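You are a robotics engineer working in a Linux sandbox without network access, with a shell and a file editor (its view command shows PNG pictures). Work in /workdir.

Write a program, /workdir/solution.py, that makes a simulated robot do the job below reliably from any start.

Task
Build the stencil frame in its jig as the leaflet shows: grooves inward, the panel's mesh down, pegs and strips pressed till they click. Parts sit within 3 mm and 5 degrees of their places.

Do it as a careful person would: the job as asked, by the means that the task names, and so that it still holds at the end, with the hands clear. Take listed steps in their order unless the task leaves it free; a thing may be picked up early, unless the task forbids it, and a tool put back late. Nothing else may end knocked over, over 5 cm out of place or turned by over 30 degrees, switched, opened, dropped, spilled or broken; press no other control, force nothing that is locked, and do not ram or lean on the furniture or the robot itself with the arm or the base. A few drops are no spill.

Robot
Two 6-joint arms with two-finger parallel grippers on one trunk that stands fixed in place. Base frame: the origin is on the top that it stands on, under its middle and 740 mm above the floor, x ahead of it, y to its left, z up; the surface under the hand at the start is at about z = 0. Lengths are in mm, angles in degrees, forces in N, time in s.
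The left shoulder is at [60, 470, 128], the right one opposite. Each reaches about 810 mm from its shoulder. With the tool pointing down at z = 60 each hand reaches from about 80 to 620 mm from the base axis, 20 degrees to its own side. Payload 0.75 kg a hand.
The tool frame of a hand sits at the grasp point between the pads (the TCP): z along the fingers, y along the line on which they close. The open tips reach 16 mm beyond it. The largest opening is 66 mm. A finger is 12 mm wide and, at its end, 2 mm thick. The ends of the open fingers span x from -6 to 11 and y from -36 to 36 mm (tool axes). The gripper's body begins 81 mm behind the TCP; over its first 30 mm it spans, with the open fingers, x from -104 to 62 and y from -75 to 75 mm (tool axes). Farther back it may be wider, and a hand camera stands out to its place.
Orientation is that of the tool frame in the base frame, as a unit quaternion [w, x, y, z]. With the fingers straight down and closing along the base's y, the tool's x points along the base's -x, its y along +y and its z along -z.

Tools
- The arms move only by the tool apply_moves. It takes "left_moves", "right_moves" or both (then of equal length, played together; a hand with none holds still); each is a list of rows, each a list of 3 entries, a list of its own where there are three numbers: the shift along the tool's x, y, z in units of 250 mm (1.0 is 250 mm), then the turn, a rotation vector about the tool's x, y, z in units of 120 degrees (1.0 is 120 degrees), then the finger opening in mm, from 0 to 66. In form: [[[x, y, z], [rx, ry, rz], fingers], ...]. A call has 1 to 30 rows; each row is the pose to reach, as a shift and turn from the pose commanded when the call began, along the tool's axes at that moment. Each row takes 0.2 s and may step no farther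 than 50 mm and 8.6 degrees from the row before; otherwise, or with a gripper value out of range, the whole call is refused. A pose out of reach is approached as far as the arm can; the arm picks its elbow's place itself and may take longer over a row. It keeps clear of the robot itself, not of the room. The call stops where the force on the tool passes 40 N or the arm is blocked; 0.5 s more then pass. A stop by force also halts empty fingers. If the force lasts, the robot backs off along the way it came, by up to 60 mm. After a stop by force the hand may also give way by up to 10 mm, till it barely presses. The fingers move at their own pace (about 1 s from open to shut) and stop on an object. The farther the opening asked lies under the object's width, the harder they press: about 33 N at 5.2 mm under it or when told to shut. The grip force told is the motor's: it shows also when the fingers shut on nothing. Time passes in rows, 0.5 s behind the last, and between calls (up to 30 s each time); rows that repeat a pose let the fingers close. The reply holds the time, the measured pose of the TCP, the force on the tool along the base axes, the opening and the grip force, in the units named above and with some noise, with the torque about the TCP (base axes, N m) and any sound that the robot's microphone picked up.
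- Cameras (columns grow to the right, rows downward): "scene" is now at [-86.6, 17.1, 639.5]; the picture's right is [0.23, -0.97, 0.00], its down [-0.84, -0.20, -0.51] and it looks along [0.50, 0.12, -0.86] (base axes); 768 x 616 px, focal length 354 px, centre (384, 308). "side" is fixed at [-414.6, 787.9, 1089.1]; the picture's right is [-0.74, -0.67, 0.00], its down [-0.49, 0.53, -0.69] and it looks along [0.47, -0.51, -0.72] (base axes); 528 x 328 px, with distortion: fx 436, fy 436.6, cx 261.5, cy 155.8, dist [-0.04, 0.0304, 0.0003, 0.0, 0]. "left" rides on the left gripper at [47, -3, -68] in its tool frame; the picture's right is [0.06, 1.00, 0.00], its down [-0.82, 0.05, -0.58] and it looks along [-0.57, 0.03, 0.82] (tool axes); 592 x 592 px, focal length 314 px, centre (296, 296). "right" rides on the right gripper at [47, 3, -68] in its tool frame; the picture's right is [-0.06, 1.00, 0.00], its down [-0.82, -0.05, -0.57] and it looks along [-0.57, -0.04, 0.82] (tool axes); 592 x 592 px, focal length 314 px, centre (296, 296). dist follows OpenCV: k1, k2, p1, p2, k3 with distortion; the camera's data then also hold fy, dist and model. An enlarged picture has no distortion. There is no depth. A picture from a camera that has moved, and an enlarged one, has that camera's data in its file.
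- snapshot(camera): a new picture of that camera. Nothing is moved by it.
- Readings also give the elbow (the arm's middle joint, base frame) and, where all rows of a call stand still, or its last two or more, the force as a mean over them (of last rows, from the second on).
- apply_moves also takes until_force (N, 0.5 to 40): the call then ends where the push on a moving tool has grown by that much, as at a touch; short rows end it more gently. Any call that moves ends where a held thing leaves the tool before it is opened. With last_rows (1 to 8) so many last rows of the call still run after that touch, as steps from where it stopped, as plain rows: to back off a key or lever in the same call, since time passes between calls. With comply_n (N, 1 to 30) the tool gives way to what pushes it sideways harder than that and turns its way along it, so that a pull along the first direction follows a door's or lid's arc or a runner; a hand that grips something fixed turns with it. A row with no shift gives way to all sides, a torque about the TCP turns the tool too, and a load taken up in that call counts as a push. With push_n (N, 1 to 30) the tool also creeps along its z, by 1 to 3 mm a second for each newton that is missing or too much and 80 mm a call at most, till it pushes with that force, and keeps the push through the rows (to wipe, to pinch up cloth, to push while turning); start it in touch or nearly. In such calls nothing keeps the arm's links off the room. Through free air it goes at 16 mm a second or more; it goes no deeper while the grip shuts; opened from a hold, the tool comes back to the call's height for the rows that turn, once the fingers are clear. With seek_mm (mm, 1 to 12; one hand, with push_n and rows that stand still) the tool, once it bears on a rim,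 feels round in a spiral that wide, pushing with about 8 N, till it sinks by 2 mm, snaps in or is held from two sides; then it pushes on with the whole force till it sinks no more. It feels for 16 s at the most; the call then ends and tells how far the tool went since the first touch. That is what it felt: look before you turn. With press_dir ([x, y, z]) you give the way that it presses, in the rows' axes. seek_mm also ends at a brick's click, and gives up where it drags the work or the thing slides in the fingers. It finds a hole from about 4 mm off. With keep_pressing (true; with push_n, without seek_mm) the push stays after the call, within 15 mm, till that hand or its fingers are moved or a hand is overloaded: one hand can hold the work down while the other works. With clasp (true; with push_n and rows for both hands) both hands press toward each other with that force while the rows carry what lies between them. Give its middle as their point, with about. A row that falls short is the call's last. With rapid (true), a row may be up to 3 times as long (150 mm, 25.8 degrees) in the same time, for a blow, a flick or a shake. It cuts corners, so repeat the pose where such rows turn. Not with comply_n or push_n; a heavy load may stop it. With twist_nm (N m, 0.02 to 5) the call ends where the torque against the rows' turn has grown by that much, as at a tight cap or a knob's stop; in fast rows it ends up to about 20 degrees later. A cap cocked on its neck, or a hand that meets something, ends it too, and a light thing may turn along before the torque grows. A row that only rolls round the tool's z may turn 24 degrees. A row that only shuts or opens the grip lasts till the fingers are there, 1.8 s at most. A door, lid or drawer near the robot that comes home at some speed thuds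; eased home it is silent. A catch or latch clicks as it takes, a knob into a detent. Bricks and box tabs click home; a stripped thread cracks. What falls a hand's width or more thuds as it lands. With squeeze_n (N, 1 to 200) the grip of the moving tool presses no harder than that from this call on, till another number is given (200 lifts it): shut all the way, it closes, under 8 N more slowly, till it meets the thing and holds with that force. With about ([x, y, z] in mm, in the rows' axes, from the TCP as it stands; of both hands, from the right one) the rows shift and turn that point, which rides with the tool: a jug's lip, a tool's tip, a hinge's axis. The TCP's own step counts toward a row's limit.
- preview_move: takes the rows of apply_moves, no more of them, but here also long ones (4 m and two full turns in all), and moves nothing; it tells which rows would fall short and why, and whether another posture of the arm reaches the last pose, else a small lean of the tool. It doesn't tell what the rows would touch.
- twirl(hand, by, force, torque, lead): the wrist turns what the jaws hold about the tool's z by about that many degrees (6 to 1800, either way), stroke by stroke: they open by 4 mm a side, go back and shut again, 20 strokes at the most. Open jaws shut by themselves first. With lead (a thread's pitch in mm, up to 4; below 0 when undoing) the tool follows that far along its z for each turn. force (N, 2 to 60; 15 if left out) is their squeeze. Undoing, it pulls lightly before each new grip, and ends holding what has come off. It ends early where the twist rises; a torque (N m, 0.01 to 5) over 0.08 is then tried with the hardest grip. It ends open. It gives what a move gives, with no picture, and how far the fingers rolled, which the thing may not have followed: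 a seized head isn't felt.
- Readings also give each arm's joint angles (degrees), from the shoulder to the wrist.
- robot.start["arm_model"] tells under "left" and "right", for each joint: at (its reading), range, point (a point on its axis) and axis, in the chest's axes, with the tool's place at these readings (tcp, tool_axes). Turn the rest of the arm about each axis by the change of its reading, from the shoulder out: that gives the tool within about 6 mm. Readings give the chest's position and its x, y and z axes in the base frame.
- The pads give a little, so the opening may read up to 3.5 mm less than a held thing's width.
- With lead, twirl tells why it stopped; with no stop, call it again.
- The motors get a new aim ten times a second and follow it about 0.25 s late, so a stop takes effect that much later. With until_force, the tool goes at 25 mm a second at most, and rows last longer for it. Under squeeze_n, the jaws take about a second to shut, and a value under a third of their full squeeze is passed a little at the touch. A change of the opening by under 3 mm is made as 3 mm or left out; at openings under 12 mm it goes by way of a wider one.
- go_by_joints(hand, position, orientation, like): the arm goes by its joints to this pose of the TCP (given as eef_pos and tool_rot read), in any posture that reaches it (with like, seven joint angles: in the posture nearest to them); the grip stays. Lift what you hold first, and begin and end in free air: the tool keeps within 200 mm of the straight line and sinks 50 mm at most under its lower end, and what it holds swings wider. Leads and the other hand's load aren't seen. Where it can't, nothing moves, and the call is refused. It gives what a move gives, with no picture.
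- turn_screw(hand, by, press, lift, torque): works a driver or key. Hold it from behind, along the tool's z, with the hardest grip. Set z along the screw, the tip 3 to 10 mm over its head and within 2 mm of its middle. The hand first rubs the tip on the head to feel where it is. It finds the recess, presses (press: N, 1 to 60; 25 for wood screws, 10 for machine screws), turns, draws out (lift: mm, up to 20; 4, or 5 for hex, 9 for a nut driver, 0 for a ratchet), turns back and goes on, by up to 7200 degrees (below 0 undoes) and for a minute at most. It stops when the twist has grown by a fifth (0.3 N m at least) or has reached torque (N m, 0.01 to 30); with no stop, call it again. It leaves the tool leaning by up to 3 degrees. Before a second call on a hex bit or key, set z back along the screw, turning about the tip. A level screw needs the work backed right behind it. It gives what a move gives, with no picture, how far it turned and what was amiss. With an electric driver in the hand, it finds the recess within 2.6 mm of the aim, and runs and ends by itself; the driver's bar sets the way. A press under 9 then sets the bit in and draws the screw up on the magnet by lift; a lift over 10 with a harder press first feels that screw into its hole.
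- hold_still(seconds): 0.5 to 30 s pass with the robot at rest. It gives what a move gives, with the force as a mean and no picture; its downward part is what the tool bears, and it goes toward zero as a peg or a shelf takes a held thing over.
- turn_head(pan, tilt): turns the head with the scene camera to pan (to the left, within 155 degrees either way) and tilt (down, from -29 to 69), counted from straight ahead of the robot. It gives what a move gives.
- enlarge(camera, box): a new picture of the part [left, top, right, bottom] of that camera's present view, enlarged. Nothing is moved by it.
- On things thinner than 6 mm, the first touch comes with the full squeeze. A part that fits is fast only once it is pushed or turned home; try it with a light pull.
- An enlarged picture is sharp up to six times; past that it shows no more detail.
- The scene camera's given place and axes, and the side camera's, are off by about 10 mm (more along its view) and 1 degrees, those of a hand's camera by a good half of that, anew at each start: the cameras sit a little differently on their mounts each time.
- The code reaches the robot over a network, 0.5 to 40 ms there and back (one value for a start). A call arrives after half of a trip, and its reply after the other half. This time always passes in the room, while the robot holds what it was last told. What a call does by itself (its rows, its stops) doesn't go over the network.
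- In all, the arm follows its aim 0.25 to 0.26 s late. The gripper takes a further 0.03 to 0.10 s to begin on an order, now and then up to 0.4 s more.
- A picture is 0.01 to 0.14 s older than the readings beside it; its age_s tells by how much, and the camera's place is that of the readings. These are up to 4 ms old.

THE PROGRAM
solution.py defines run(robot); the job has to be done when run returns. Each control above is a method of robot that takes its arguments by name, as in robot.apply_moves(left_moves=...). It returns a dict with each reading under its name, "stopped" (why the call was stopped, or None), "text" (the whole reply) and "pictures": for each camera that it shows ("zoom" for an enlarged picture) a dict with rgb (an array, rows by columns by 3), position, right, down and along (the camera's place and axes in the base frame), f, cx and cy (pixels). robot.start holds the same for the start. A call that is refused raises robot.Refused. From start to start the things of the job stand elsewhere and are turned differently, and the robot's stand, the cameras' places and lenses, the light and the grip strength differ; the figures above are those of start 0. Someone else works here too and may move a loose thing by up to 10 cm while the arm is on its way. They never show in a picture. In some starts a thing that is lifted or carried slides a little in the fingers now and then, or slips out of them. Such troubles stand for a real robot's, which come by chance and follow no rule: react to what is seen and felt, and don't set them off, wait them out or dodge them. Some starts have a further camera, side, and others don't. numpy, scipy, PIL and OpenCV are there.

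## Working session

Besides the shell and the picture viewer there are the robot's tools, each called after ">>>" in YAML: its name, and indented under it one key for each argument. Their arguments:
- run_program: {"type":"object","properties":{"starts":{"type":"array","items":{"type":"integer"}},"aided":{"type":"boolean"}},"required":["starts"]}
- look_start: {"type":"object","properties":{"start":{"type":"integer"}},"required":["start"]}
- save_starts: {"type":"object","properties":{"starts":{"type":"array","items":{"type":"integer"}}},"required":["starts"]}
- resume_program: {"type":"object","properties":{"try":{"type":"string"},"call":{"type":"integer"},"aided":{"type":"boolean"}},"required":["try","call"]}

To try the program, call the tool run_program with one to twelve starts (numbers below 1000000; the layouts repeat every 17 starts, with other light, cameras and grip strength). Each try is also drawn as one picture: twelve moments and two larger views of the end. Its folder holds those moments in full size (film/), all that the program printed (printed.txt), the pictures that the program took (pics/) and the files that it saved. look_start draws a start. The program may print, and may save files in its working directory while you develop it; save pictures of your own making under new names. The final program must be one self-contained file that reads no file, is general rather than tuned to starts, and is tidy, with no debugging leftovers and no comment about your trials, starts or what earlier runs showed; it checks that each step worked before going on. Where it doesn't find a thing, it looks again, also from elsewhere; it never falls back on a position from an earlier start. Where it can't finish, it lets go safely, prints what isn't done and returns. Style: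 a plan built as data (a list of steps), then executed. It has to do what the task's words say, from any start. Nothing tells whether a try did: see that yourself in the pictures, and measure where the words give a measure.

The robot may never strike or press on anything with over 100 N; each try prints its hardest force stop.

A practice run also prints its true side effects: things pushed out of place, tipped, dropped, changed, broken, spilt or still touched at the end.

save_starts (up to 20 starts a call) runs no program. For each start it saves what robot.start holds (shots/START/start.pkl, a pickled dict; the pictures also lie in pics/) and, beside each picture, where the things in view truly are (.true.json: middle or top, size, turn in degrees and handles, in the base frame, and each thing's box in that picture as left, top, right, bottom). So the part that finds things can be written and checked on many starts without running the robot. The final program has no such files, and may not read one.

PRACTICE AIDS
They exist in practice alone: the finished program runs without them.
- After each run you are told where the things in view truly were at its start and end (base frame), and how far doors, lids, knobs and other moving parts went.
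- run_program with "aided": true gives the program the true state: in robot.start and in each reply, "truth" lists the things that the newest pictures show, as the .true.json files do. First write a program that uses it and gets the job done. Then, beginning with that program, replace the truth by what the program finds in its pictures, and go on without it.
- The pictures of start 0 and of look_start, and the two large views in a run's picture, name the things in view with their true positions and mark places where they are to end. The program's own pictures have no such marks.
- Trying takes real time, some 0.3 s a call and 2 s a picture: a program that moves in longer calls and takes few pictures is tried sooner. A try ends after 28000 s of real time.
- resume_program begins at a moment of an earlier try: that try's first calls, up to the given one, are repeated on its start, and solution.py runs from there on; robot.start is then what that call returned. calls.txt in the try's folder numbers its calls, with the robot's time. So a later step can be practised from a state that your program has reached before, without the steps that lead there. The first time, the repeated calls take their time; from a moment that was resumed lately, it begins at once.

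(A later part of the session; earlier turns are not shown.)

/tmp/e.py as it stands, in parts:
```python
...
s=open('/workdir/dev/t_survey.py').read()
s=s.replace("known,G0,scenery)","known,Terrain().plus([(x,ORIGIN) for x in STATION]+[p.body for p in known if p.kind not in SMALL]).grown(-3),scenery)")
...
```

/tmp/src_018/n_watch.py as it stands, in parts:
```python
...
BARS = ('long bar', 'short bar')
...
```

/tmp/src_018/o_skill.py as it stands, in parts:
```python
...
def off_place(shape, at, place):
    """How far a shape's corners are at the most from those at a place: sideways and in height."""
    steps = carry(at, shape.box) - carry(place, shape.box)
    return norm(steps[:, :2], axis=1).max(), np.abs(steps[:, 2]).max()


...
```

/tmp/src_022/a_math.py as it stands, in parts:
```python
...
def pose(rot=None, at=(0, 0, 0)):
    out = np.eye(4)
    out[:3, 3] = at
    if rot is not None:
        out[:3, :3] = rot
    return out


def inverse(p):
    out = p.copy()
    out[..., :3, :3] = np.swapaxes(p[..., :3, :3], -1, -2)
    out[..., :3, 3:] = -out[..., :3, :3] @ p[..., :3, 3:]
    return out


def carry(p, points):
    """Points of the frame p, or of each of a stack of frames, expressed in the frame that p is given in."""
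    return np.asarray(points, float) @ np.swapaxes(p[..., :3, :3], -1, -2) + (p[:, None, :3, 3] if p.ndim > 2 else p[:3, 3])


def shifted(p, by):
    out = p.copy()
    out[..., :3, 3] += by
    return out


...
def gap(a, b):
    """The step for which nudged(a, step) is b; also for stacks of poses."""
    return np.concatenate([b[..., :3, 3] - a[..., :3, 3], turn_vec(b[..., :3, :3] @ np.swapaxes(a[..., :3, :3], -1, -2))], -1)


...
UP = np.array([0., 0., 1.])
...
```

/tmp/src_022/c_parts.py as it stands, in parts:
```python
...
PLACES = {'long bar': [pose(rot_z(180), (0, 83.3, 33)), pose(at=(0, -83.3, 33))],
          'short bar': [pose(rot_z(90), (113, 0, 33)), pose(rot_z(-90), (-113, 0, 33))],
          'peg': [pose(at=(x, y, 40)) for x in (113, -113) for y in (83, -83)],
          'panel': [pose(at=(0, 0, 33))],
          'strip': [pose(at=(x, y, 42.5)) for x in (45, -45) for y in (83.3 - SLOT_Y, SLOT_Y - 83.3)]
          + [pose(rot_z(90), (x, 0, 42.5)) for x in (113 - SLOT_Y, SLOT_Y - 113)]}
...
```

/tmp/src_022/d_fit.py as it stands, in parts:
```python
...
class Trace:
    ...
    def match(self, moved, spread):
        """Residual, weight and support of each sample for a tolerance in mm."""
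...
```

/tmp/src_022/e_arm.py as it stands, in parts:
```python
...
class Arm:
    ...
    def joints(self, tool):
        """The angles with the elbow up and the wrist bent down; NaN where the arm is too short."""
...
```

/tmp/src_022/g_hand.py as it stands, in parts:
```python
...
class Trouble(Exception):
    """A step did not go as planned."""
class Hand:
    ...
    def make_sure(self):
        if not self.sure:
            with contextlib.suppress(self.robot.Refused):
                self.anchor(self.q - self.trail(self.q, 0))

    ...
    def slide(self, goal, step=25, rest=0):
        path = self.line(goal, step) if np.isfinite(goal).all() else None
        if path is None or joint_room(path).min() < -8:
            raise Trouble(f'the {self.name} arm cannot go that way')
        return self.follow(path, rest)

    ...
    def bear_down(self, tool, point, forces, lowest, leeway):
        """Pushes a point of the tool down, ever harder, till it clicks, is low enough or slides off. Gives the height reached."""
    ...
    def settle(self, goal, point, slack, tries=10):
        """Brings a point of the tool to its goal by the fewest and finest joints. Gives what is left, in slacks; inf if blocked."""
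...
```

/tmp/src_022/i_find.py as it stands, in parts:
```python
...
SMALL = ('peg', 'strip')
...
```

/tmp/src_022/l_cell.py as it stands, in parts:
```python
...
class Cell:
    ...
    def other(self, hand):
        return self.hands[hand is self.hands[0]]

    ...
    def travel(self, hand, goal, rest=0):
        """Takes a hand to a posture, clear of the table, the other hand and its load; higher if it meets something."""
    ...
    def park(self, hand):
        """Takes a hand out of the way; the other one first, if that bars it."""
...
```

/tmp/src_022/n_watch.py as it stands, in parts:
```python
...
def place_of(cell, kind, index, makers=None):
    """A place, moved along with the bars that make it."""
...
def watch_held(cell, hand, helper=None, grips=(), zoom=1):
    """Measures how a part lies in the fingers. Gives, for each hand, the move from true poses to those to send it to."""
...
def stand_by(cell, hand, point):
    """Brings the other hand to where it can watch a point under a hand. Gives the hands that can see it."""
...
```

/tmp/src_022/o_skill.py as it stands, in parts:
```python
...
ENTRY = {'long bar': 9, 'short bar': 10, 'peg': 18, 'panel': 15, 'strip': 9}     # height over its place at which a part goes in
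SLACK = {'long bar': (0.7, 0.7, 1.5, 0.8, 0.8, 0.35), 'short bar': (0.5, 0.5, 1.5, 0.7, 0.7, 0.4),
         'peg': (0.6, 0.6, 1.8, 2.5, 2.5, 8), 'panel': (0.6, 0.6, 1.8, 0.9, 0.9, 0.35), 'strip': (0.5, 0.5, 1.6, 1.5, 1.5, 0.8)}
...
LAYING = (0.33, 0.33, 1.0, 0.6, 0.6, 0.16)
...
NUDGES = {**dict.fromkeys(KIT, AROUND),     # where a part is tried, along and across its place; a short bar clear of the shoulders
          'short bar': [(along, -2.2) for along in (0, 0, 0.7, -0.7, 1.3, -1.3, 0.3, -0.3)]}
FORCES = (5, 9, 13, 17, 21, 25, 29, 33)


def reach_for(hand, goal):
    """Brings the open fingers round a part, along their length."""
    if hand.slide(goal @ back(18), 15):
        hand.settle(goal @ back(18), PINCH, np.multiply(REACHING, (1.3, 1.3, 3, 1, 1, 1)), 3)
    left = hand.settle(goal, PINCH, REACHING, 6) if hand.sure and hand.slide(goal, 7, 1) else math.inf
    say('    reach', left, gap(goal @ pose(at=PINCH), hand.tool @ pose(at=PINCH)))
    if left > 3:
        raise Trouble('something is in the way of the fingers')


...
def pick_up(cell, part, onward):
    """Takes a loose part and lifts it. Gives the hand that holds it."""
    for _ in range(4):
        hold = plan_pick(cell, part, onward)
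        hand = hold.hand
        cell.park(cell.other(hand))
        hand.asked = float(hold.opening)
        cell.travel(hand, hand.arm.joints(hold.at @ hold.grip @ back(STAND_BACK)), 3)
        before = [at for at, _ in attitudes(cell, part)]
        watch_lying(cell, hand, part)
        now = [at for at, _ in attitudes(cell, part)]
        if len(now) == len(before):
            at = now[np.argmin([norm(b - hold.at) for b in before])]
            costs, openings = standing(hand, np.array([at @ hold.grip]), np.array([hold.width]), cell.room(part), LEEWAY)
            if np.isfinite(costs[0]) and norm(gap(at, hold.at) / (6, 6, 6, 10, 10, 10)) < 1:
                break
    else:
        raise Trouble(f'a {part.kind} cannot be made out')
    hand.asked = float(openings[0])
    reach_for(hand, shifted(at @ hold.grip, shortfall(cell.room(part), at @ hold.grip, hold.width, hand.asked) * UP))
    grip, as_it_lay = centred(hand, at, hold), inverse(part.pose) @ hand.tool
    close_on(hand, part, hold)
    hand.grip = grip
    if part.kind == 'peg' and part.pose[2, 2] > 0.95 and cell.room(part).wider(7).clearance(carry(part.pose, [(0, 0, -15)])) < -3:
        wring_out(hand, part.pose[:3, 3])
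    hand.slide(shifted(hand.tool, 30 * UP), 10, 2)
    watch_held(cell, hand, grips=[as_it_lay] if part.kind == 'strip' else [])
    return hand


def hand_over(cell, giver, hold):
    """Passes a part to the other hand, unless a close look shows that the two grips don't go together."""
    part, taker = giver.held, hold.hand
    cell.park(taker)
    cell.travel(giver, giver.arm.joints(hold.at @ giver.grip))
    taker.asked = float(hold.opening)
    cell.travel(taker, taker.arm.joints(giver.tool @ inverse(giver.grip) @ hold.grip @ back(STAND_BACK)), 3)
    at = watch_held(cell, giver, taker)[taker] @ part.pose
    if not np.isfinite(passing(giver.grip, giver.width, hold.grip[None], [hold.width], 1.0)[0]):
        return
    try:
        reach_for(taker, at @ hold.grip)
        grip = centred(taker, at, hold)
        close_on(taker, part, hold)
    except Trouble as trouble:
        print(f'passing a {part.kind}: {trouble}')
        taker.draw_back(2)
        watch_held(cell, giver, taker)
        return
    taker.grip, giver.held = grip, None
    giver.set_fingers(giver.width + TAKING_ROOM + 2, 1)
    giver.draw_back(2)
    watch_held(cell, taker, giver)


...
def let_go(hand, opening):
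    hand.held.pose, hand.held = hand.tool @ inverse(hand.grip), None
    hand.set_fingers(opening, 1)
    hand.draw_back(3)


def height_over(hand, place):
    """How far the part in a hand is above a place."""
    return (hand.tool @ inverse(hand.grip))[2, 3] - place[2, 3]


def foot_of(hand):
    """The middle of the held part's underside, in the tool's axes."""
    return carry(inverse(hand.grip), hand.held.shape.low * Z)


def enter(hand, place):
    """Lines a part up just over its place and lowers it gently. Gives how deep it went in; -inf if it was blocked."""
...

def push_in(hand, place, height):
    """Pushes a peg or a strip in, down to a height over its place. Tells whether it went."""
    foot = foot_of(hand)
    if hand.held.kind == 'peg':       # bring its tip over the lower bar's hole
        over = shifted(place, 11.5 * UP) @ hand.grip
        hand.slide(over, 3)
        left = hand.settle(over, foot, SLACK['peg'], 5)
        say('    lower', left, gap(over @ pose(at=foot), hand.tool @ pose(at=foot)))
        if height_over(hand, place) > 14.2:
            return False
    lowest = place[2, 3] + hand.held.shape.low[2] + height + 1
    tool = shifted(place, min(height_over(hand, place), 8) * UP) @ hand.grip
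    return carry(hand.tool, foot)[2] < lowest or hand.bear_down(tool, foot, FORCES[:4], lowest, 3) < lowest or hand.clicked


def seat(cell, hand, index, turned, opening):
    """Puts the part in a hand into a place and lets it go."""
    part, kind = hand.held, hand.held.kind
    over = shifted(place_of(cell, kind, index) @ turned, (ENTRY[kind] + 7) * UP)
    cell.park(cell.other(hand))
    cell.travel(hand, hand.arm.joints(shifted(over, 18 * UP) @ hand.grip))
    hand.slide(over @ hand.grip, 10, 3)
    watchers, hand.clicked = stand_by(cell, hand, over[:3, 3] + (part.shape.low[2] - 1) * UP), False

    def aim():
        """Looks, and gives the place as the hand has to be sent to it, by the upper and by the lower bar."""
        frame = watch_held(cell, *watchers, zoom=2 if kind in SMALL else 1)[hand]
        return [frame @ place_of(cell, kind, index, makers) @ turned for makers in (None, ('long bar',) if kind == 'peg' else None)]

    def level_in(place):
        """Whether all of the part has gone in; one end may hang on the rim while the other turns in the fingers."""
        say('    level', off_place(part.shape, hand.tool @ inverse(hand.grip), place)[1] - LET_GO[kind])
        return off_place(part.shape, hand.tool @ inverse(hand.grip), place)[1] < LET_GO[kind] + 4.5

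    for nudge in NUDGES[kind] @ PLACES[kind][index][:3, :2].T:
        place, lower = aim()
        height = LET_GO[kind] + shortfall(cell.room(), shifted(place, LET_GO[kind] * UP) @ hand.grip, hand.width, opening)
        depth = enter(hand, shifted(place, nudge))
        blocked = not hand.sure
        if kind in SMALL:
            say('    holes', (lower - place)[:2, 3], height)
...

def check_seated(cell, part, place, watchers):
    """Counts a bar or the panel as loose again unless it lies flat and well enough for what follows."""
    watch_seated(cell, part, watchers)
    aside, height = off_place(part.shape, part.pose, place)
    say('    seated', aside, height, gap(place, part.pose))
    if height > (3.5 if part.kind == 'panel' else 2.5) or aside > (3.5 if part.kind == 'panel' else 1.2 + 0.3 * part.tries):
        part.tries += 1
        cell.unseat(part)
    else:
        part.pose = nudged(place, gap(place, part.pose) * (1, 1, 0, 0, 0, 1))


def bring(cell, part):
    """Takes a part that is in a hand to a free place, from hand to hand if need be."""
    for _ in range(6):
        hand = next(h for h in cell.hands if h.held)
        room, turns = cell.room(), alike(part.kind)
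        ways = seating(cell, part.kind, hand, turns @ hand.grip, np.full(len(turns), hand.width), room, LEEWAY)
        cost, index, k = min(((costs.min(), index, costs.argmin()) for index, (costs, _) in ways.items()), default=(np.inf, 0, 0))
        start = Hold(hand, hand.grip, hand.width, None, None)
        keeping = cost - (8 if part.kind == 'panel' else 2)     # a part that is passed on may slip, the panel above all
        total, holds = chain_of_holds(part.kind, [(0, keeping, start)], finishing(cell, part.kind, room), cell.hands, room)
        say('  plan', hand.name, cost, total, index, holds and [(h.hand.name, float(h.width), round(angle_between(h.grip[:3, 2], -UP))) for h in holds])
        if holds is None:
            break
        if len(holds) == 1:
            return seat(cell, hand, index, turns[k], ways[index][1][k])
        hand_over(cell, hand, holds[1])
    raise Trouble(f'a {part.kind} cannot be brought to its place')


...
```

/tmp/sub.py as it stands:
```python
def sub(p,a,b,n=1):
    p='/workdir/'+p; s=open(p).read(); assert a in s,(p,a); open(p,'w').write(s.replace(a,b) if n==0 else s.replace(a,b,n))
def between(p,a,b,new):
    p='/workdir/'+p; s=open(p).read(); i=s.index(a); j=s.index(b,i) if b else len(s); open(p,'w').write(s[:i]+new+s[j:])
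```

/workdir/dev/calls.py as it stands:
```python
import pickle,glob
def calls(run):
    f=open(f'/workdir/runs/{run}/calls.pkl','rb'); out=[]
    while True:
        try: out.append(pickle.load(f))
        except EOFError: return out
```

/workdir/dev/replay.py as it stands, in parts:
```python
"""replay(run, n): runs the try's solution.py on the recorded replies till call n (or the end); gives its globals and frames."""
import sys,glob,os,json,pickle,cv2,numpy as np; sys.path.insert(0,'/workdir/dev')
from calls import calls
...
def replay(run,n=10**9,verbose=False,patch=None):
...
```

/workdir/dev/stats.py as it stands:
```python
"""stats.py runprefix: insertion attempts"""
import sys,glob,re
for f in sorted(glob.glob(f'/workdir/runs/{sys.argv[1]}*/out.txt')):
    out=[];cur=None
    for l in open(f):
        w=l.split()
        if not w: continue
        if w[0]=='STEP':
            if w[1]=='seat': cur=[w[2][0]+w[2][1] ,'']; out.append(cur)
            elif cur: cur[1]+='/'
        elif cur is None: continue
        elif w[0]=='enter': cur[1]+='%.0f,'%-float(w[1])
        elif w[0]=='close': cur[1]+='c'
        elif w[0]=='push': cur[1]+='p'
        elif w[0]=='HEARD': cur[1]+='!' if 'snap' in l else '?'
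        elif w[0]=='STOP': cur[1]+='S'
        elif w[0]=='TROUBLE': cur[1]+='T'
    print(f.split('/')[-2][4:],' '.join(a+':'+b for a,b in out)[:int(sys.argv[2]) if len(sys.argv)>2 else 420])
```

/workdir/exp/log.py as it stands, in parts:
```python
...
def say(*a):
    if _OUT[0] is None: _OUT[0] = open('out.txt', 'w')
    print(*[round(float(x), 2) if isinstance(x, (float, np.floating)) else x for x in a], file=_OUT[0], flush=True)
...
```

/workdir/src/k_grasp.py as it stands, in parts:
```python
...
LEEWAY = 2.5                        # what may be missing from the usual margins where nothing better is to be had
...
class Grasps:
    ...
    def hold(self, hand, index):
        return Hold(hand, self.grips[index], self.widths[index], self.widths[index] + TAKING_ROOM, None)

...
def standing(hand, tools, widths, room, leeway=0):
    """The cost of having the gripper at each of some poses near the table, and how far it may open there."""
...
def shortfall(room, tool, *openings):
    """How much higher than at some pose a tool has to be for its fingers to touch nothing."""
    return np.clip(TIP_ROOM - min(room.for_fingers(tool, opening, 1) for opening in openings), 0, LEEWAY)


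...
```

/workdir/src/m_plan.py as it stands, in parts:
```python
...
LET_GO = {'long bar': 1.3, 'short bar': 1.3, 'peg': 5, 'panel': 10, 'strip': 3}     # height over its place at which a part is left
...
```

View /workdir/runs/022_start49/film.png

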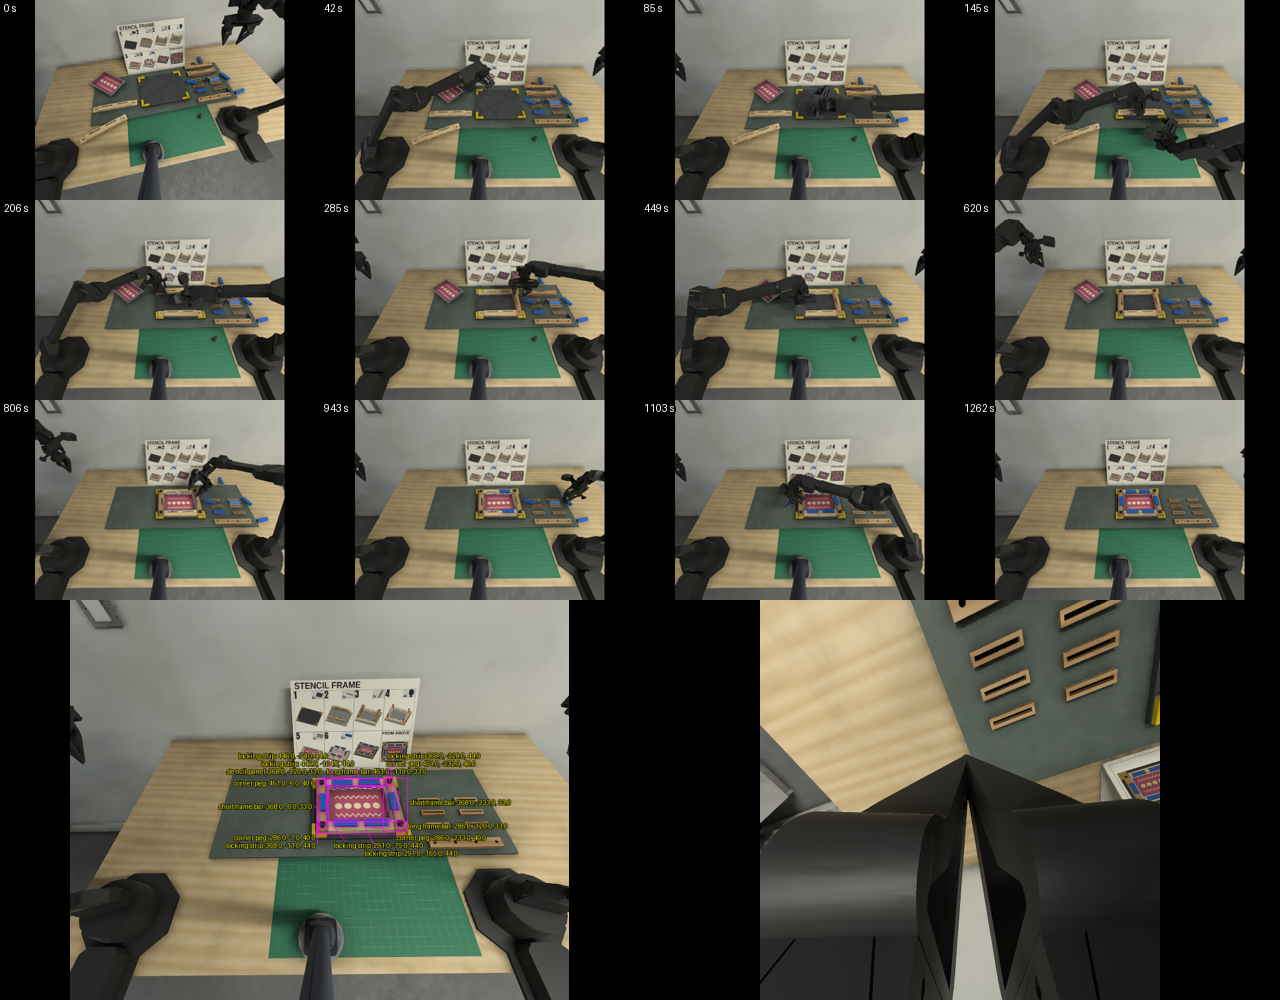

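```bash
cd /workdir && cat > dev/barpos.py <<'E'
"""barpos.py RUN...: bars' offsets (x,y) at each step, and the way the pushes strayed."""
import sys; sys.path.insert(0,'/workdir/dev')
from replay import replay
import numpy as np
def patch(G):
    b0=G['Look'].best
    def best(s,*a):
        r=b0(s,*a)
        if s.bars and s.part.kind in ('peg','panel','strip'):
            t=' '.join('%s%d(%+.1f %+.1f %+.1f)'%(b.kind[0],b.place,*G['gap'](G['PLACES'][b.kind][b.place],b.pose)[[0,1,5]]) for b in sorted(s.bars,key=lambda b:(b.kind,b.place)))
            key=(id(s.part))
            if key not in seen and s.part.kind!='strip' or s.part.kind=='strip' and 'strip' not in seen: print(' ',s.part.kind,s.hands[0].name[0],np.round(s.part.pose[:2,3]).astype(int),t)
            seen.update([key,s.part.kind])
        return r
    G['Look'].best=best
for r in sys.argv[1:]:
    seen=set(); print(r); replay(r,patch=patch)
E
export OMP_NUM_THREADS=1; python3 dev/barpos.py 022_start55 022_start53 > /tmp/b1.txt 2>&1 & python3 dev/barpos.py 022_start63 022_start54 > /tmp/b2.txt 2>&1; wait; cat /tmp/b1.txt /tmp/b2.txt | grep -v "^seat\|^The"; grep -A22 "SVD did" runs/022_start48/out.txt | grep -v "^    [ ^~]" | cut -c1-150 | head -16;  grep -A22 "SVD did" runs/022_start49/out.txt | grep "File" | cut -c1-150 | head -8
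```

```text
022_start55
  peg l [-114   85] l0(-0.5 +0.0 +0.2) l1(-0.3 +0.0 -0.0) s0(+0.3 -0.7 +0.1) s1(-0.1 -0.0 +0.5)
  peg l [-114  -82] l0(-0.5 +0.0 +0.2) l1(-0.4 -0.0 +0.0) s0(+0.6 -0.2 +0.3) s1(-0.3 -0.5 +0.5)
  peg l [113 -84] l0(-0.6 -0.7 +0.5) l1(-0.5 -0.8 +0.2) s0(-0.2 -0.5 +0.1) s1(-0.5 -1.1 +0.3)
  peg l [112  84] l0(-0.6 -1.0 +0.5) l1(-0.5 -0.8 +0.2) s0(+0.0 -0.7 +0.1) s1(-0.5 -1.1 +0.4)
  panel l [-1 -1] l0(+0.9 -0.6 -0.1) l1(-0.5 -0.4 +0.1) s0(+0.5 -0.2 -0.5) s1(-0.3 -1.1 +0.3)
  strip r [ 46 -78] l0(+0.8 -0.5 -0.3) l1(-0.3 -0.4 +0.2) s0(+0.5 -0.7 -0.6) s1(-0.5 -0.5 +0.1)
022_start53
  peg r [112  82] l0(+1.3 -0.0 -0.2) l1(+0.6 -0.3 +0.0) s0(+0.5 -0.3 -0.0) s1(+1.2 -0.5 -0.2)
  peg r [  55 -172] l0(+1.1 -1.5 -0.4) l1(+0.3 -0.6 +0.1) s0(+0.9 -1.6 -0.0) s1(+1.1 -0.4 -0.3)
  peg l [-113  -85] l0(+1.0 -2.4 +0.1) l1(+0.3 -0.7 +0.1) s0(+0.8 -1.5 -0.0) s1(+1.1 -1.8 +0.1)
  peg l [114 -83] l0(+1.0 -2.4 +0.1) l1(+0.9 -0.7 +0.0) s0(+1.0 -1.6 +0.0) s1(+1.4 -1.2 +0.2)
  panel l [ 1 -2] l0(+0.8 -2.2 +0.2) l1(+0.4 -0.8 -0.0) s0(+0.2 -1.1 -0.3) s1(+1.4 -1.4 +0.2)
  strip r [108  -1] l0(+0.1 -1.5 +0.1) l1(-0.3 -0.9 -0.2) s0(-0.1 -1.3 -0.1) s1(+0.4 -1.3 -0.1)
022_start63
  peg l [-113   84] l0(-0.8 +0.4 -0.0) l1(+0.0 -0.2 -0.1) s0(-1.2 -0.5 -0.3) s1(-0.5 +0.2 +0.3)
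  peg r [  40 -167] l0(-0.8 -1.0 -0.3) l1(-0.2 -0.4 -0.0) s0(-0.8 -0.4 +0.0) s1(-0.8 -0.7 +0.1)
  peg r [  39 -165] l0(-1.3 -1.2 -0.1) l1(-0.6 -0.6 -0.1) s0(-1.6 -0.6 -0.0) s1(-0.9 -0.7 +0.0)
  peg r [ 129 -141] l0(-0.8 -1.2 -0.2) l1(-0.9 -0.4 -0.1) s0(-1.1 -0.9 +0.2) s1(-0.1 -0.8 +0.0)
  panel l [ 0 -1] l0(-1.0 -1.1 -0.3) l1(-1.2 -0.3 -0.1) s0(-0.6 -0.8 -0.0) s1(-0.3 -0.3 +0.0)
  strip r [107  -1] l0(-0.9 -1.5 -0.4) l1(-1.3 -1.0 -0.0) s0(-0.7 -1.5 -0.2) s1(-1.4 -0.7 -0.1)
022_start54
  peg r [   3 -176] l0(+0.5 -0.2 -0.2) l1(+0.1 -0.2 +0.0) s0(+0.7 -0.5 +0.1) s1(-0.1 +0.4 +0.0)
  peg l [-114  -84] l0(+0.2 +0.2 -0.0) l1(-0.0 -0.0 -0.0) s0(+0.7 -0.5 +0.1) s1(+0.2 -0.5 -0.1)
  peg l [116 -85] l0(+1.0 -0.5 +0.3) l1(+0.7 +0.0 -0.1) s0(+0.6 -0.1 +0.2) s1(+0.7 -0.1 -0.1)
  peg r [ 138 -168] l0(+0.9 -0.8 +0.2) l1(+0.7 -0.0 -0.1) s0(+0.1 -0.4 +0.2) s1(+0.7 -0.1 -0.1)
  panel l [ 0 -2] l0(-0.1 +0.1 +0.3) l1(-1.1 +0.9 +0.1) s0(-0.2 +0.8 -0.2) s1(+1.3 +0.6 -0.5)
  strip r [ 44 -77] l0(-0.4 +0.3 +0.3) l1(-0.5 +0.6 -0.0) s0(-0.2 +0.6 -0.2) s1(-1.7 +0.2 +0.3)
TROUBLE seat long bar 2 SVD did not converge 105 Traceback (most recent call last):
  File "solution.py", line 2582, in execute
    step.action()
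  File "solution.py", line 2459, in fit_part
    bring(cell, part)
  File "solution.py", line 2437, in bring
    return seat(cell, hand, index, turns[k], ways[index][1][k])
  File "solution.py", line 2380, in seat
    depth = enter(hand, shifted(place, nudge))
  File "solution.py", line 2330, in enter
    down = np.array([0, -1 / hand.arm.slopes(q, foot)[2, 1], 0, 0, 0, 0])      # the shoulder alone lowers it most exactly
  File "solution.py", line 603, in slopes
    return gap(tools[0], tools[1:]).T / 0.01
  File "solution.py", line 74, in gap
    return np.concatenate([b[..., :3, 3] - a[..., :3, 3], turn_vec(b[..., :3, :3] @ np.swapaxes(a[..., :3, :3], -1, -2))], -1)
  File "solution.py", line 23, in turn_vec
  File "solution.py", line 2582, in execute
  File "solution.py", line 2459, in fit_part
  File "solution.py", line 2437, in bring
  File "solution.py", line 2380, in seat
  File "solution.py", line 2330, in enter
  File "solution.py", line 603, in slopes
  File "solution.py", line 74, in gap
  File "solution.py", line 23, in turn_vec
```

```bash
cd /workdir && cat > /tmp/st3.py <<'E'
import re,glob,numpy as np,collections
np.set_printoptions(precision=2,suppress=True,linewidth=190)
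def nums(s): return [float(x) for x in re.findall(r'-?\d+\.?\d*(?:e-?\d+)?',s)]
P=collections.defaultdict(list)
for f in sorted(glob.glob('runs/022_*/out.txt')):
    step=''
    for l in open(f):
        if l.startswith('STEP'): step=l
        if re.match(r'\s+push',l):
            v=nums(l); k=('press ' if 'press' in step else 'seat ')+('peg' if 'peg' in step else 'strip')+' '+l.split()[1]
            P[k,v[0]].append(v[1:7]+['True' in l])
for k in sorted(P):
    v=np.array(P[k])
    if len(v)>3: print(k,len(v),'astray',v[:,:2].mean(0),v[:,:2].std(0),'force',v[:,3:6].mean(0),'click',v[:,6].mean().round(2))
E
python3 /tmp/st3.py; python3 dev/stats.py 022 | tail -14 | cut -c1-200
```

```text
('press peg left', 5.0) 31 astray [-0.47 -0.67] [0.75 0.64] force [ 2.94 -3.83 13.5 ] click 0.0
('press peg left', 9.0) 31 astray [-0.78 -0.92] [0.86 0.73] force [ 3.89 -4.5  16.69] click 0.19
('press peg left', 13.0) 25 astray [-1.06 -1.31] [0.77 0.92] force [ 3.71 -4.82 19.14] click 0.68
('press peg left', 17.0) 8 astray [-1.31 -1.17] [1.03 1.11] force [ 6.3  -5.36 23.34] click 1.0
('press peg right', 5.0) 17 astray [ 1.04 -0.46] [0.66 0.65] force [ 2.53  2.59 12.89] click 0.12
('press peg right', 9.0) 15 astray [ 1.29 -0.71] [0.67 0.56] force [ 3.21  3.05 16.53] click 0.07
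('press peg right', 13.0) 14 astray [ 1.77 -1.12] [0.63 0.68] force [ 2.4   2.16 18.91] click 0.71
('press peg right', 17.0) 4 astray [ 2.35 -0.84] [0.54 0.46] force [ 0.1   0.15 21.23] click 1.0
('press strip left', 5.0) 35 astray [-1.03 -0.85] [0.57 0.46] force [ 2.63 -2.94 13.19] click 0.2
('press strip left', 9.0) 28 astray [-1.07 -0.97] [0.52 0.43] force [ 3.42 -3.78 18.68] click 0.5
('press strip left', 13.0) 14 astray [-1.23 -0.96] [0.44 0.37] force [ 2.   -1.81 21.25] click 0.79
('press strip right', 5.0) 33 astray [ 0.97 -0.72] [0.46 0.67] force [ 2.04  2.78 12.92] click 0.12
('press strip right', 9.0) 29 astray [ 1.09 -0.7 ] [0.49 0.66] force [ 3.62  4.48 18.71] click 0.59
('press strip right', 13.0) 12 astray [ 1.01 -0.49] [0.44 0.68] force [ 2.83  5.04 21.72] click 0.92
('seat peg left', 5.0) 37 astray [-0.56 -0.6 ] [0.58 0.65] force [ 2.77 -3.84 10.09] click 0.0
('seat peg left', 9.0) 25 astray [-0.68 -0.59] [0.59 0.64] force [ 5.18 -7.62 15.82] click 0.0
('seat peg right', 5.0) 11 astray [ 0.58 -0.42] [0.66 0.58] force [ 2.94  4.25 10.42] click 0.0
('seat peg right', 9.0) 8 astray [ 0.35 -0.5 ] [0.4  0.61] force [ 3.29  2.7  15.06] click 0.0
('seat strip left', 5.0) 11 astray [-0.5  -0.46] [0.73 0.41] force [ 4.32 -4.6  11.95] click 0.09
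('seat strip right', 5.0) 24 astray [ 0.71 -0.35] [0.68 0.51] force [ 4.46  5.05 10.25] click 0.08
start47 lo:c4, lo:T lo:c4, sh:c4, sh:c4, sh:cc6, pe:cc6,p/!p pe:cc4,pp/ppp!p pe:cc4,pp/ppp!p pe:cc4,pp/pp!p pa:c5, st:c4,/p!p st:c5,/pp!p st:c6,/p!p st:c6,/!p st:cc5,p/ppp!p st:cc0,1,pppp6,/pp!p/
start48 lo:c5, lo:cT lo:T lo:c3, sh:c3,4,3,6, sh:c6, sh:cc5, pe:cc5,pp/p!p pe:cc4,p/p!p pe:cc4,p/pp!p pe:cc1,1,3,pp/pp!p pa:c5, st:c1,p/pp!p st:c6,/p!p st:c1,p/pp!p st:c4,p/pp!p st:ccc7,/!p st:cc3,p/p
start49 lo:c6, lo:c2,5, sh:c5, sh:c4,2,4, pe:cc2,3,pp/p!p pe:c4,pp/pp!p pe:cc1,3,pp/pp!p pe:cc0,3,pp/ppp!p pa:cST pa:c6, st:c0,4,p/p!p st:c4,p/p!p st:c5,p/p!p st:c6,/!p st:cT st:c7,/p!p st:cc6,/p!p/
start50 lo:c7, lo:c6, sh:c4,2,3,4, sh:c4, sh:c1,3, pe:cc4,pp/pp!p pe:cc6,pp/pp!p pe:cc7,p/ppp!p pe:ccT pe:c3,pp/pp!p pa:c2,2, st:c3,p/pp!p st:c5,p/pp!p st:c7,/!p st:c6,/pp!p st:c4,/p!p st:c2,pppp1,ppp
start51 lo:c4, lo:c7, sh:c8, sh:cc4,6, sh:c5, pe:cc4,pp/pp!p pe:cST pe:cc6,p/pp!p pe:cc3,pp/pp!p pe:c-0,6,pp/pp!p pa:c5,ST st:c4,p/p!p st:c4,!p st:c6,/p!p st:c0,3,p/p!p st:cc5,/p!p st:cc6,/pp!p/
start53 lo:c4, lo:c5, sh:c1,1,3, sh:cc5,8, pe:c3,pp/p!p pe:cc1,3,p/pp!p pe:cc4,pp/ppp!p pe:cc4,pp/pp!p pa:c6, st:c4,p/p!p st:c5,/p!p st:c6,/p!p st:cc5,p/!p st:cc4,p/p!p st:c7,/pp!p/
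start54 lo:c3, lo:c6, sh:c5, sh:cc6, pe:cc4,p/pp!p pe:cc5,pp/pp!p pe:cc3,p/p!p pe:cc7,p/pp!p pa:c4, st:c2,p/pp!p st:c5,/p!p st:c4,p/pp!p st:c5,/pp!p st:c4,p/p!p st:cc6,/p!p/
start55 lo:c5, lo:c4, sh:c6, sh:cc5, pe:cc4,pp/ppp!p pe:cc4,pp/pp!p pe:cc4,pp/pp!p pe:cc2,4,p/pp!p pa:c5, st:c6,/pp!p st:c4,!p st:c5,/pp!p st:c4,p! st:c2,p/pp!p st:cc4,p/!p/
start56 lo:c4, lo:c5, sh:cc7, sh:cc4, pe:c4,p/p!p pe:c-1,4,pp/ppp!p pe:cc4,pp/pp!p pe:cc4,pp/ppp!p pa:c5, st:c3,p/pp!p st:c2,p/pp!p st:c6,/ppp!p st:c6,/pp!p st:c6,/ppp!p st:c6,/p!p/
start57 lo:c4, lo:c5, lo:c3, sh:c5, sh:cST sh:c3, pe:cc4,p/pp!p pe:c4,pp/pp!p pe:cc5,p/p!p pe:cT pe:cc5,pp/ppp!p pa:c4, st:c-0,5,/p!p st:c4,p/p!p st:c4,/p!p st:c5,/p!p st:c0,-0,4,/p!p st:c4,/p!p/
start58 lo:c3, lo:c4, sh:c5, sh:cc3, pe:ccc4,p/pp!p pe:c4,pp/!p pe:cc4,p/ppp!p pe:cc4,pp/pp!p pa:c5, st:c7,/!p st:cT st:cc4,p/p!p st:cc1,pppp5,p/p!p st:cc5,/pp!p st:cc5,/pp!p st:cccc-0,0,-0,-0,5,/!p/
start63 lo:c4, lo:c7, sh:c4, sh:cc6, pe:cc4,pp/ppp!p pe:T pe:cc5,pp/pp!p pe:cc2,0,2,3,pp/pp!p pe:cc4,pp/ppp!p pa:c5,6, st:c0,4,p/ppp!p st:c5,/!p st:c4,p/!p st:cc4,!p st:cc5,/p!p st:c7,/!p/
```

```bash
cd /workdir && f(){ grep -B$3 "TROUBLE.*$2" runs/022_start$1/out.txt | grep -v "there\|slid" | cut -c1-175; echo; }; f 48 SVD 6; f 49 SVD 6; f 50 brought 10; f 57 brought 5; f 48 "in the way" 4; f 58 missed 5; f 51 "has slipped" 7; grep -c "NO HELPER" runs/022_*/out.txt | tr '\n' ' '; grep -h "helper" runs/022_*/out.txt | awk '{print int($2/50)*50}' | sort -n | uniq -c | tr '\n' ' '
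```

```text
    close 34.0 33.6 33.2
    fit [-1.14 -0.03  0.4  -0.45 -1.24  0.2 ] [(220, 0.9)] cam 0.0 rest 0 0.0 #7@99
  plan left 3.46 1.46 0 [('left', 33.6, 29)]
    helper 262.39
    fit [-3.2   0.28  0.95  0.02 -2.66  1.18] [(220, 0.67), (190, 0.21)] cam 0.25 rest 339 0.57 #8@105
    fit [ 1.08  0.03 -0.35  0.07 -5.56 -0.12] [(220, 0.9), (220, 0.61)] cam 0.51 rest 336 0.57 #9@105
TROUBLE seat long bar 2 SVD did not converge 105 Traceback (most recent call last):

    close 23.0 23.1 33.2
    fit [-0.6  -0.26  4.1   2.19 -0.78  0.41] [(89, 0.79)] cam 0.0 rest 0 0.0 #79@639
  plan right 1.46 -0.54 2 [('right', 23.1, 3)]
    helper 251.29
    fit [ 0.32 -0.18 -2.86 -5.17  0.19  0.67] [(88, 0.63), (220, 0.41)] cam 0.34 rest 518 0.91 #80@647
    fit [  0.43  -1.83  -4.13 -20.29   0.09  -0.25] [(125, 0.65), (192, 0.89)] cam 0.29 rest 544 0.89 #81@647
TROUBLE seat strip 5 SVD did not converge 647 Traceback (most recent call last):

    lying peg [ 0.23  0.56 -0.74  0.51  0.42  0.11] 0.74 #47@412
    reach 0.78 [ 0.35 -0.7  -0.22 -0.37  0.18  0.22]
    close 12.0 10.7 32.6
    fit [-0.48  0.04 -0.01 -1.07 -0.68 -0.73] [(39, 0.95)] cam 0.0 rest 0 0.0 #48@417
  plan right inf 10.99 0 [('right', 10.7, 91), ('left', 18.0, 120)]
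    fit [ 0.12 -0.22 -0.03 -1.62 -0.49 -1.81] [(43, 0.74), (84, 0.71)] cam 0.32 rest 0 0.0 #49@423
    reach 0.74 [ 0.27 -0.49  0.74  0.06 -0.03 -0.31]
    close 18.0 16.6 32.9
    fit [-1.34  0.42  1.96  2.76 -3.12 -1.06] [(54, 0.83), (53, 0.82)] cam 0.31 rest 0 0.0 #50@431
  plan left inf inf 0 None
TROUBLE seat peg 4 a peg cannot be brought to its place 431 [('fit_part', 2459), ('bring', 2439)]

    lying peg [ 0.27  0.33 -0.59 -0.75 -0.04  0.02] 0.87 #41@408
    reach 0.96 [ 0.11  0.95  0.13 -0.1  -0.06 -0.12]
    close 7.8 6.5 32.6
    fit [ 0.09 -0.04 -0.58 -0.08  0.03 -0.02] [(21, 1.0)] cam 0.0 rest 0 0.0 #42@413
  plan right inf inf 1 None
TROUBLE seat peg 4 a peg cannot be brought to its place 413 [('fit_part', 2459), ('bring', 2439)]

STEP seat long bar 2 121 216.1
  pick long bar [-169.44 -220.41   10.69] tilt 0.26 cost 3.82 [('right', 34.0, 48.0, 15)]
    lying long bar [ 0.16 -0.29 -0.3  -1.04 -0.11  0.09] 0.74 #11@124
    reach 3.2 [-0.08  0.11  3.2  -0.19  0.5  -0.04]
TROUBLE seat long bar 2 something is in the way of the fingers 133 [('fit_part', 2454), ('pick_up', 2264), ('reach_for', 2204)]

STEP seat strip 2 462 830.5
  pick strip [461.24 -45.83  13.18] tilt 11.08 cost 3.12 [('right', 23.0, 37.0, 11)]
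    lying strip [ 0.44  0.44 -0.41 -0.62 -0.61 -0.54] 0.87 #53@465
    reach 0.97 [ 0.39 -0.89 -0.28 -0.06 -0.08  0.08]
    close 23.0 0.0 25.9
TROUBLE seat strip 2 the fingers missed a strip 469 [('fit_part', 2454), ('pick_up', 2266), ('close_on', 2212)]

    close 18.0 16.2 32.9
    wring -60 2 2.27 [-10.8, -6.3, 3.7] 16.0
    wring 60 4 4.59 [-3.1, -3.5, -0.7] 16.2
    wring -60 6 7.01 [-6.4, -6.6, 2.0] 16.0
    wring 60 8 8.4 [-6.7, -5.1, 3.9] 15.8
    wring -60 10 10.63 [-3.5, -6.7, 2.5] 15.8
  STOP 291 stopped in row 11 (right hand): the held thing left the tool; the commanded pose is now the mea
TROUBLE seat peg 2 the peg has slipped in the fingers 291 [('fit_part', 2454), ('pick_up', 2269), ('wring_out', 2237), ('follow', 832), ('send', 821)]
--
    fit [ 0.95  0.44  3.72 -0.95 -1.63 -0.17] [(147, 0.46), (220, 0.29)] cam 0.82 rest 583 0.82 #59@484
    fit [0.65 0.05 6.14 1.17 1.27 0.09] [(155, 0.87), (220, 0.5)] cam 0.22 rest 590 0.82 #60@484
    hover 0.9 [-0.05 -0.05 -0.6  -0.79 -0.81  0.02]
    enter -5.23 [-1.17 -0.21  9.77 -1.24 -0.4  -0.23] [-1.1  -0.42]
    fit [-0.49  0.11 -0.63  2.1   1.56 -0.02] [(163, 0.94), (220, 0.78)] cam 0.34 rest 655 0.8 #61@491
    level 4.77
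  STOP 492 stopped in row 7 (left hand): the held thing left the tool; the commanded pose is now the measu

runs/022_start47/out.txt:0 runs/022_start48/out.txt:0 runs/022_start49/out.txt:0 runs/022_start50/out.txt:0 runs/022_start51/out.txt:0 runs/022_start53/out.txt:0 runs/022_start54/out.txt:0 runs/022_start55/out.txt:0 runs/022_start56/out.txt:1 runs/022_start57/out.txt:0 runs/022_start58/out.txt:0 runs/022_start63/out.txt:0      39 150      85 200      60 250       2 300 
```

```bash
cd /workdir && grep -B4 -A3 "NO HELPER" runs/022_start56/out.txt | cut -c1-150; cat exp/log.py dev/build.py; cat > /tmp/e4.py <<'E'
import sys; sys.path.insert(0,'/workdir/dev')
from sub import sub,between
O='src/o_skill.py'
sub(O,'def reach_for(hand, goal):','def reach_for(hand, goal, kind):')
sub(O,"    if left > 3:\n","    if left > (3 if kind in SMALL else 5):\n")
sub(O,"hold.width, hand.asked) * UP))","hold.width, hand.asked) * UP), part.kind)")
sub(O,"reach_for(taker, at @ hold.grip)","reach_for(taker, at @ hold.grip, part.kind)")
between(O,'def push_in','def check_seated','''def push_in(hand, place, height):
    """Pushes a peg or a strip in, down to a height over its place. Tells whether it went."""
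    foot = foot_of(hand)
    lowest = place[2, 3] + hand.held.shape.low[2] + height + 1
    tool = shifted(place, min(height_over(hand, place), 8) * UP) @ hand.grip
    return carry(hand.tool, foot)[2] < lowest or hand.bear_down(tool, foot, FORCES[:4], lowest, 3) < lowest or hand.clicked


def pin(hand, hole, place, height):
    """Takes a peg from the upper bar's hole on into the lower one's, and draws both bars into line with it."""
    foot, over = foot_of(hand), shifted(hole, 11.5 * UP) @ hand.grip
    hand.slide(over, 3)
    left = hand.settle(over, foot, SLACK['peg'], 5)
    say('    lower', left, gap(over @ pose(at=foot), hand.tool @ pose(at=foot)))
    if height_over(hand, hole) > 14.2 or not push_in(hand, hole, height):
        return False
    say('    pinned', gap(place, hand.tool @ inverse(hand.grip))[:3])
    hand.settle(shifted(place, np.r_[AHEAD, height_over(hand, place)]) @ hand.grip, foot, SLACK['peg'], 4)
    say('    drawn', gap(place, hand.tool @ inverse(hand.grip))[:3])
    return True


def seat(cell, hand, index, turned, opening):
    """Puts the part in a hand into a place and lets it go; keeps it if it has turned too far in the fingers for that."""
    part, kind, room = hand.held, hand.held.kind, cell.room()
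    over = shifted(place_of(cell, kind, index) @ turned, (ENTRY[kind] + 7) * UP)
    cell.park(cell.other(hand))
    cell.travel(hand, hand.arm.joints(shifted(over, 18 * UP) @ hand.grip))
    hand.slide(over @ hand.grip, 10, 3)
    watchers, hand.clicked = stand_by(cell, hand, over[:3, 3] + (part.shape.low[2] - 1) * UP), False

    def aim():
        """Looks. Gives the place as the hand has to be sent to it: by the bars, by the long bars alone, and by the jig."""
        frame = watch_held(cell, *watchers, zoom=2 if kind in SMALL else 1)[hand]
        return frame @ [place_of(cell, kind, index), place_of(cell, kind, index, BARS[:1]), PLACES[kind][index]] @ turned

    def level_in(place):
        """Whether all of the part has gone in; one end may hang on the rim while the other turns in the fingers."""
        say('    level', off_place(part.shape, hand.tool @ inverse(hand.grip), place)[1] - LET_GO[kind])
        return off_place(part.shape, hand.tool @ inverse(hand.grip), place)[1] < LET_GO[kind] + 4.5

    def lay(place, height):
        hand.slide(shifted(place, (height + 0.7) * UP) @ hand.grip, 4, 3)
        place = aim()[0]
        if not level_in(place):
            return False
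        left = hand.settle(shifted(place, height * UP) @ hand.grip, foot_of(hand), np.multiply(LAYING, 2 if kind == 'panel' else 1), 14)
        say('    lay', left, gap(shifted(place, height * UP), hand.tool @ inverse(hand.grip)), height)
        return True

    for nudge in NUDGES[kind] @ PLACES[kind][index][:3, :2].T:
        place, lower, proper = aim()
        lowest = shifted(place, LET_GO[kind] * UP) @ hand.grip
        if not np.isfinite(standing(hand, lowest[None], np.array([hand.width]), room, 2 * LEEWAY)[0][0]):
            say('    TURNED')
            return
        height = LET_GO[kind] + shortfall(room, lowest, hand.width, opening)
        depth = enter(hand, shifted(place, nudge))
        blocked = not hand.sure
        if kind == 'peg':
            went = depth > 2.5 and pin(hand, shifted(lower, nudge), proper, height)
        elif kind == 'strip':
            went = depth > 0.5 and push_in(hand, shifted(place, nudge), height) and (hand.clicked or level_in(aim()[0]))
        else:
            went = depth > min(2.5, ENTRY[kind] - height - 1) and lay(place, height)
        if went:
            break
        hand.slide(shifted(hand.tool, -height_over(hand, over) * UP), 5, 3)
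        if blocked:
            raise Trouble(f'something is in the way of a {kind}')
        hand.make_sure()
    else:
        raise Trouble(f'a {kind} will not go in')
    left_at = LET_GO[kind] if kind in SMALL and not hand.clicked else 0
    part.place, part.home = index, hand.clicked and kind in SMALL
    try:
        let_go(hand, opening)
    finally:
        part.pose = shifted((PLACES[kind][index] if kind == 'peg' else place_of(cell, kind, index)) @ turned, left_at * UP)
    if kind not in SMALL:
        check_seated(cell, part, part.pose, watchers)


''')
sub(O,"FORCES = (","AHEAD = (0, 0.7)        # a peg is left so far beyond its place: pressing draws it toward the robot\nFORCES = (")
sub(O,'''        if len(holds) == 1:
            return seat(cell, hand, index, turns[k], ways[index][1][k])
        hand_over(cell, hand, holds[1])
''','''        if len(holds) > 1:
            hand_over(cell, hand, holds[1])
        else:
            seat(cell, hand, index, turns[k], ways[index][1][k])
            if not hand.held:
                return
''')
E
python3 /tmp/e4.py; grep -n "^BARS\|^MADE_BY" src/*.py; sed -n '/^def place_of/,/^class/p' src/n_watch.py | head -14
```

```text
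    reach 1.03 [ 0.91  0.48 -0.18  0.28 -0.44  0.09]
    close 23.0 22.1 28.0
    fit [-0.11 -0.21  0.07 -2.47 -2.11 -0.09] [(83, 0.93)] cam 0.0 rest 0 0.0 #78@571
  plan left 3.03 1.03 5 [('left', 22.1, 18)]
    NO HELPER
    fit [-0.09 -0.09 -0.3  -0.33  0.71 -0.82] [(83, 0.97)] cam 0.82 rest 135 0.91 #79@577
    hover 0.84 [-0.36 -0.18 -1.35 -0.19  0.36  0.11]
    enter -5.95 [-0.84  0.26  3.05 -0.55  0.69 -0.21] [-0.95  0.2 ]
import pickle as _pickle, time as _time, traceback as _traceback
np.set_printoptions(precision=2, suppress=True, linewidth=190)
_OUT = [None]
def say(*a):
    if _OUT[0] is None: _OUT[0] = open('out.txt', 'w')
    print(*[round(float(x), 2) if isinstance(x, (float, np.floating)) else x for x in a], file=_OUT[0], flush=True)
class _Logged:
    def __init__(s, r):
        s.r = r; s.start = r.start; s.Refused = r.Refused; s.n = 0; s.f = open('calls.pkl', 'wb'); s.clock = 0; s.put('start', {}, r.start)
    def put(s, name, kw, rep):
        if isinstance(rep, dict):
            s.clock = rep.get('clock', s.clock)
            rep = dict(rep, pictures={k: dict(p, rgb=cv2.imencode('.png', p['rgb'])[1] if name == 'start' else None) for k, p in (rep.get('pictures') or {}).items()})
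        _pickle.dump((name, kw, rep), s.f); s.f.flush()
    def __getattr__(s, name):
        def call(**kw):
            try: rep = getattr(s.r, name)(**kw)
            except s.Refused as e: s.put(name, kw, str(e)); say('REFUSED', name, e); raise
            s.n += 1; s.put(name, kw, rep)
            if rep.get('stopped'): say('  STOP', s.n, rep['stopped'][:95])
            if rep.get('heard'): say('  HEARD', s.n, rep['heard'])
            return rep
        return call
ROBOT = [None]
def _wrap(f):
    def run(robot):
        ROBOT[0] = r = _Logged(robot); t = _time.time()
        try: f(r)
        except BaseException: say(_traceback.format_exc())
        say('END calls', r.n, 'clock', r.clock, 'wall', _time.time() - t, 'cpu', _time.process_time())
    return run
_SHOWN = [0]
def show(traces):
    _SHOWN[0] += 1; ims = []
    for v in dict.fromkeys(t.view for t in traces):
        im = (255 * (v.rgb / 255.) ** .7).astype(np.uint8)
        for t in traces:
            if t.count and t.view is v:
                for p, q in zip(t.pixel, t.match(np.zeros(t.count), .3)[2]): cv2.circle(im, tuple((p * 16).round().astype(int).tolist()), 14, (0, 255, 0) if q > .3 else (255, 0, 0), -1, cv2.LINE_AA, 4)
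        ims.append(cv2.resize(im, (592 * im.shape[1] // im.shape[0], 592)))
    cv2.imwrite(f'fit{_SHOWN[0]:03d}.jpg', np.hstack(ims)[..., ::-1])
    return f'#{_SHOWN[0]}@{ROBOT[0].n}'
def blame(e):
    return [(f.name, f.lineno) for f in _traceback.extract_tb(e.__traceback__)[1:]] if isinstance(e, Trouble) else _traceback.format_exc()
run = _wrap(run)
import glob,sys
extra=sys.argv[1:]
head=open('/workdir/src/0_head.py').read()
body=[open(f).read().strip('\n') for f in sorted(glob.glob('/workdir/src/*.py'))[1:]]
txt=head.strip('\n')+'\n\n\n'+'\n\n\n'.join(body)+'\n'
for e in extra: txt+='\n\n'+open(e).read()
open('/workdir/solution.py','w').write(txt); print(len(txt.splitlines()),'lines')
src/i_find.py:11:BARS = ('long bar', 'short bar')
src/i_find.py:13:MADE_BY = {'long bar': (), 'short bar': ('long bar',), 'peg': ('short bar',), 'panel': BARS, 'strip': BARS}     # what makes its place
def place_of(cell, kind, index, makers=None):
    """A place, moved along with the bars that make it."""
    at = PLACES[kind][index]
    bars = [p for p in bars_in_jig(cell) if p.kind in (makers or MADE_BY[kind])]
    if kind in SMALL:
        bars = [min(bars, key=lambda p: p.shape.distance(carry(inverse(p.pose), at[None, :3, 3]))[0])]
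    steps = np.array([gap(at, bar.pose @ inverse(PLACES[bar.kind][bar.place]) @ at) for bar in bars] or [np.zeros(6)])
    step = steps.mean(0) * (1, 1, 0, 0, 0, 1)
    if kind == 'short bar':
        step[5] = -math.degrees((steps[0, 0] - steps[1, 0]) / (bars[0].pose[1, 3] - bars[1].pose[1, 3]))
    return nudged(at, step)


class Look:
```

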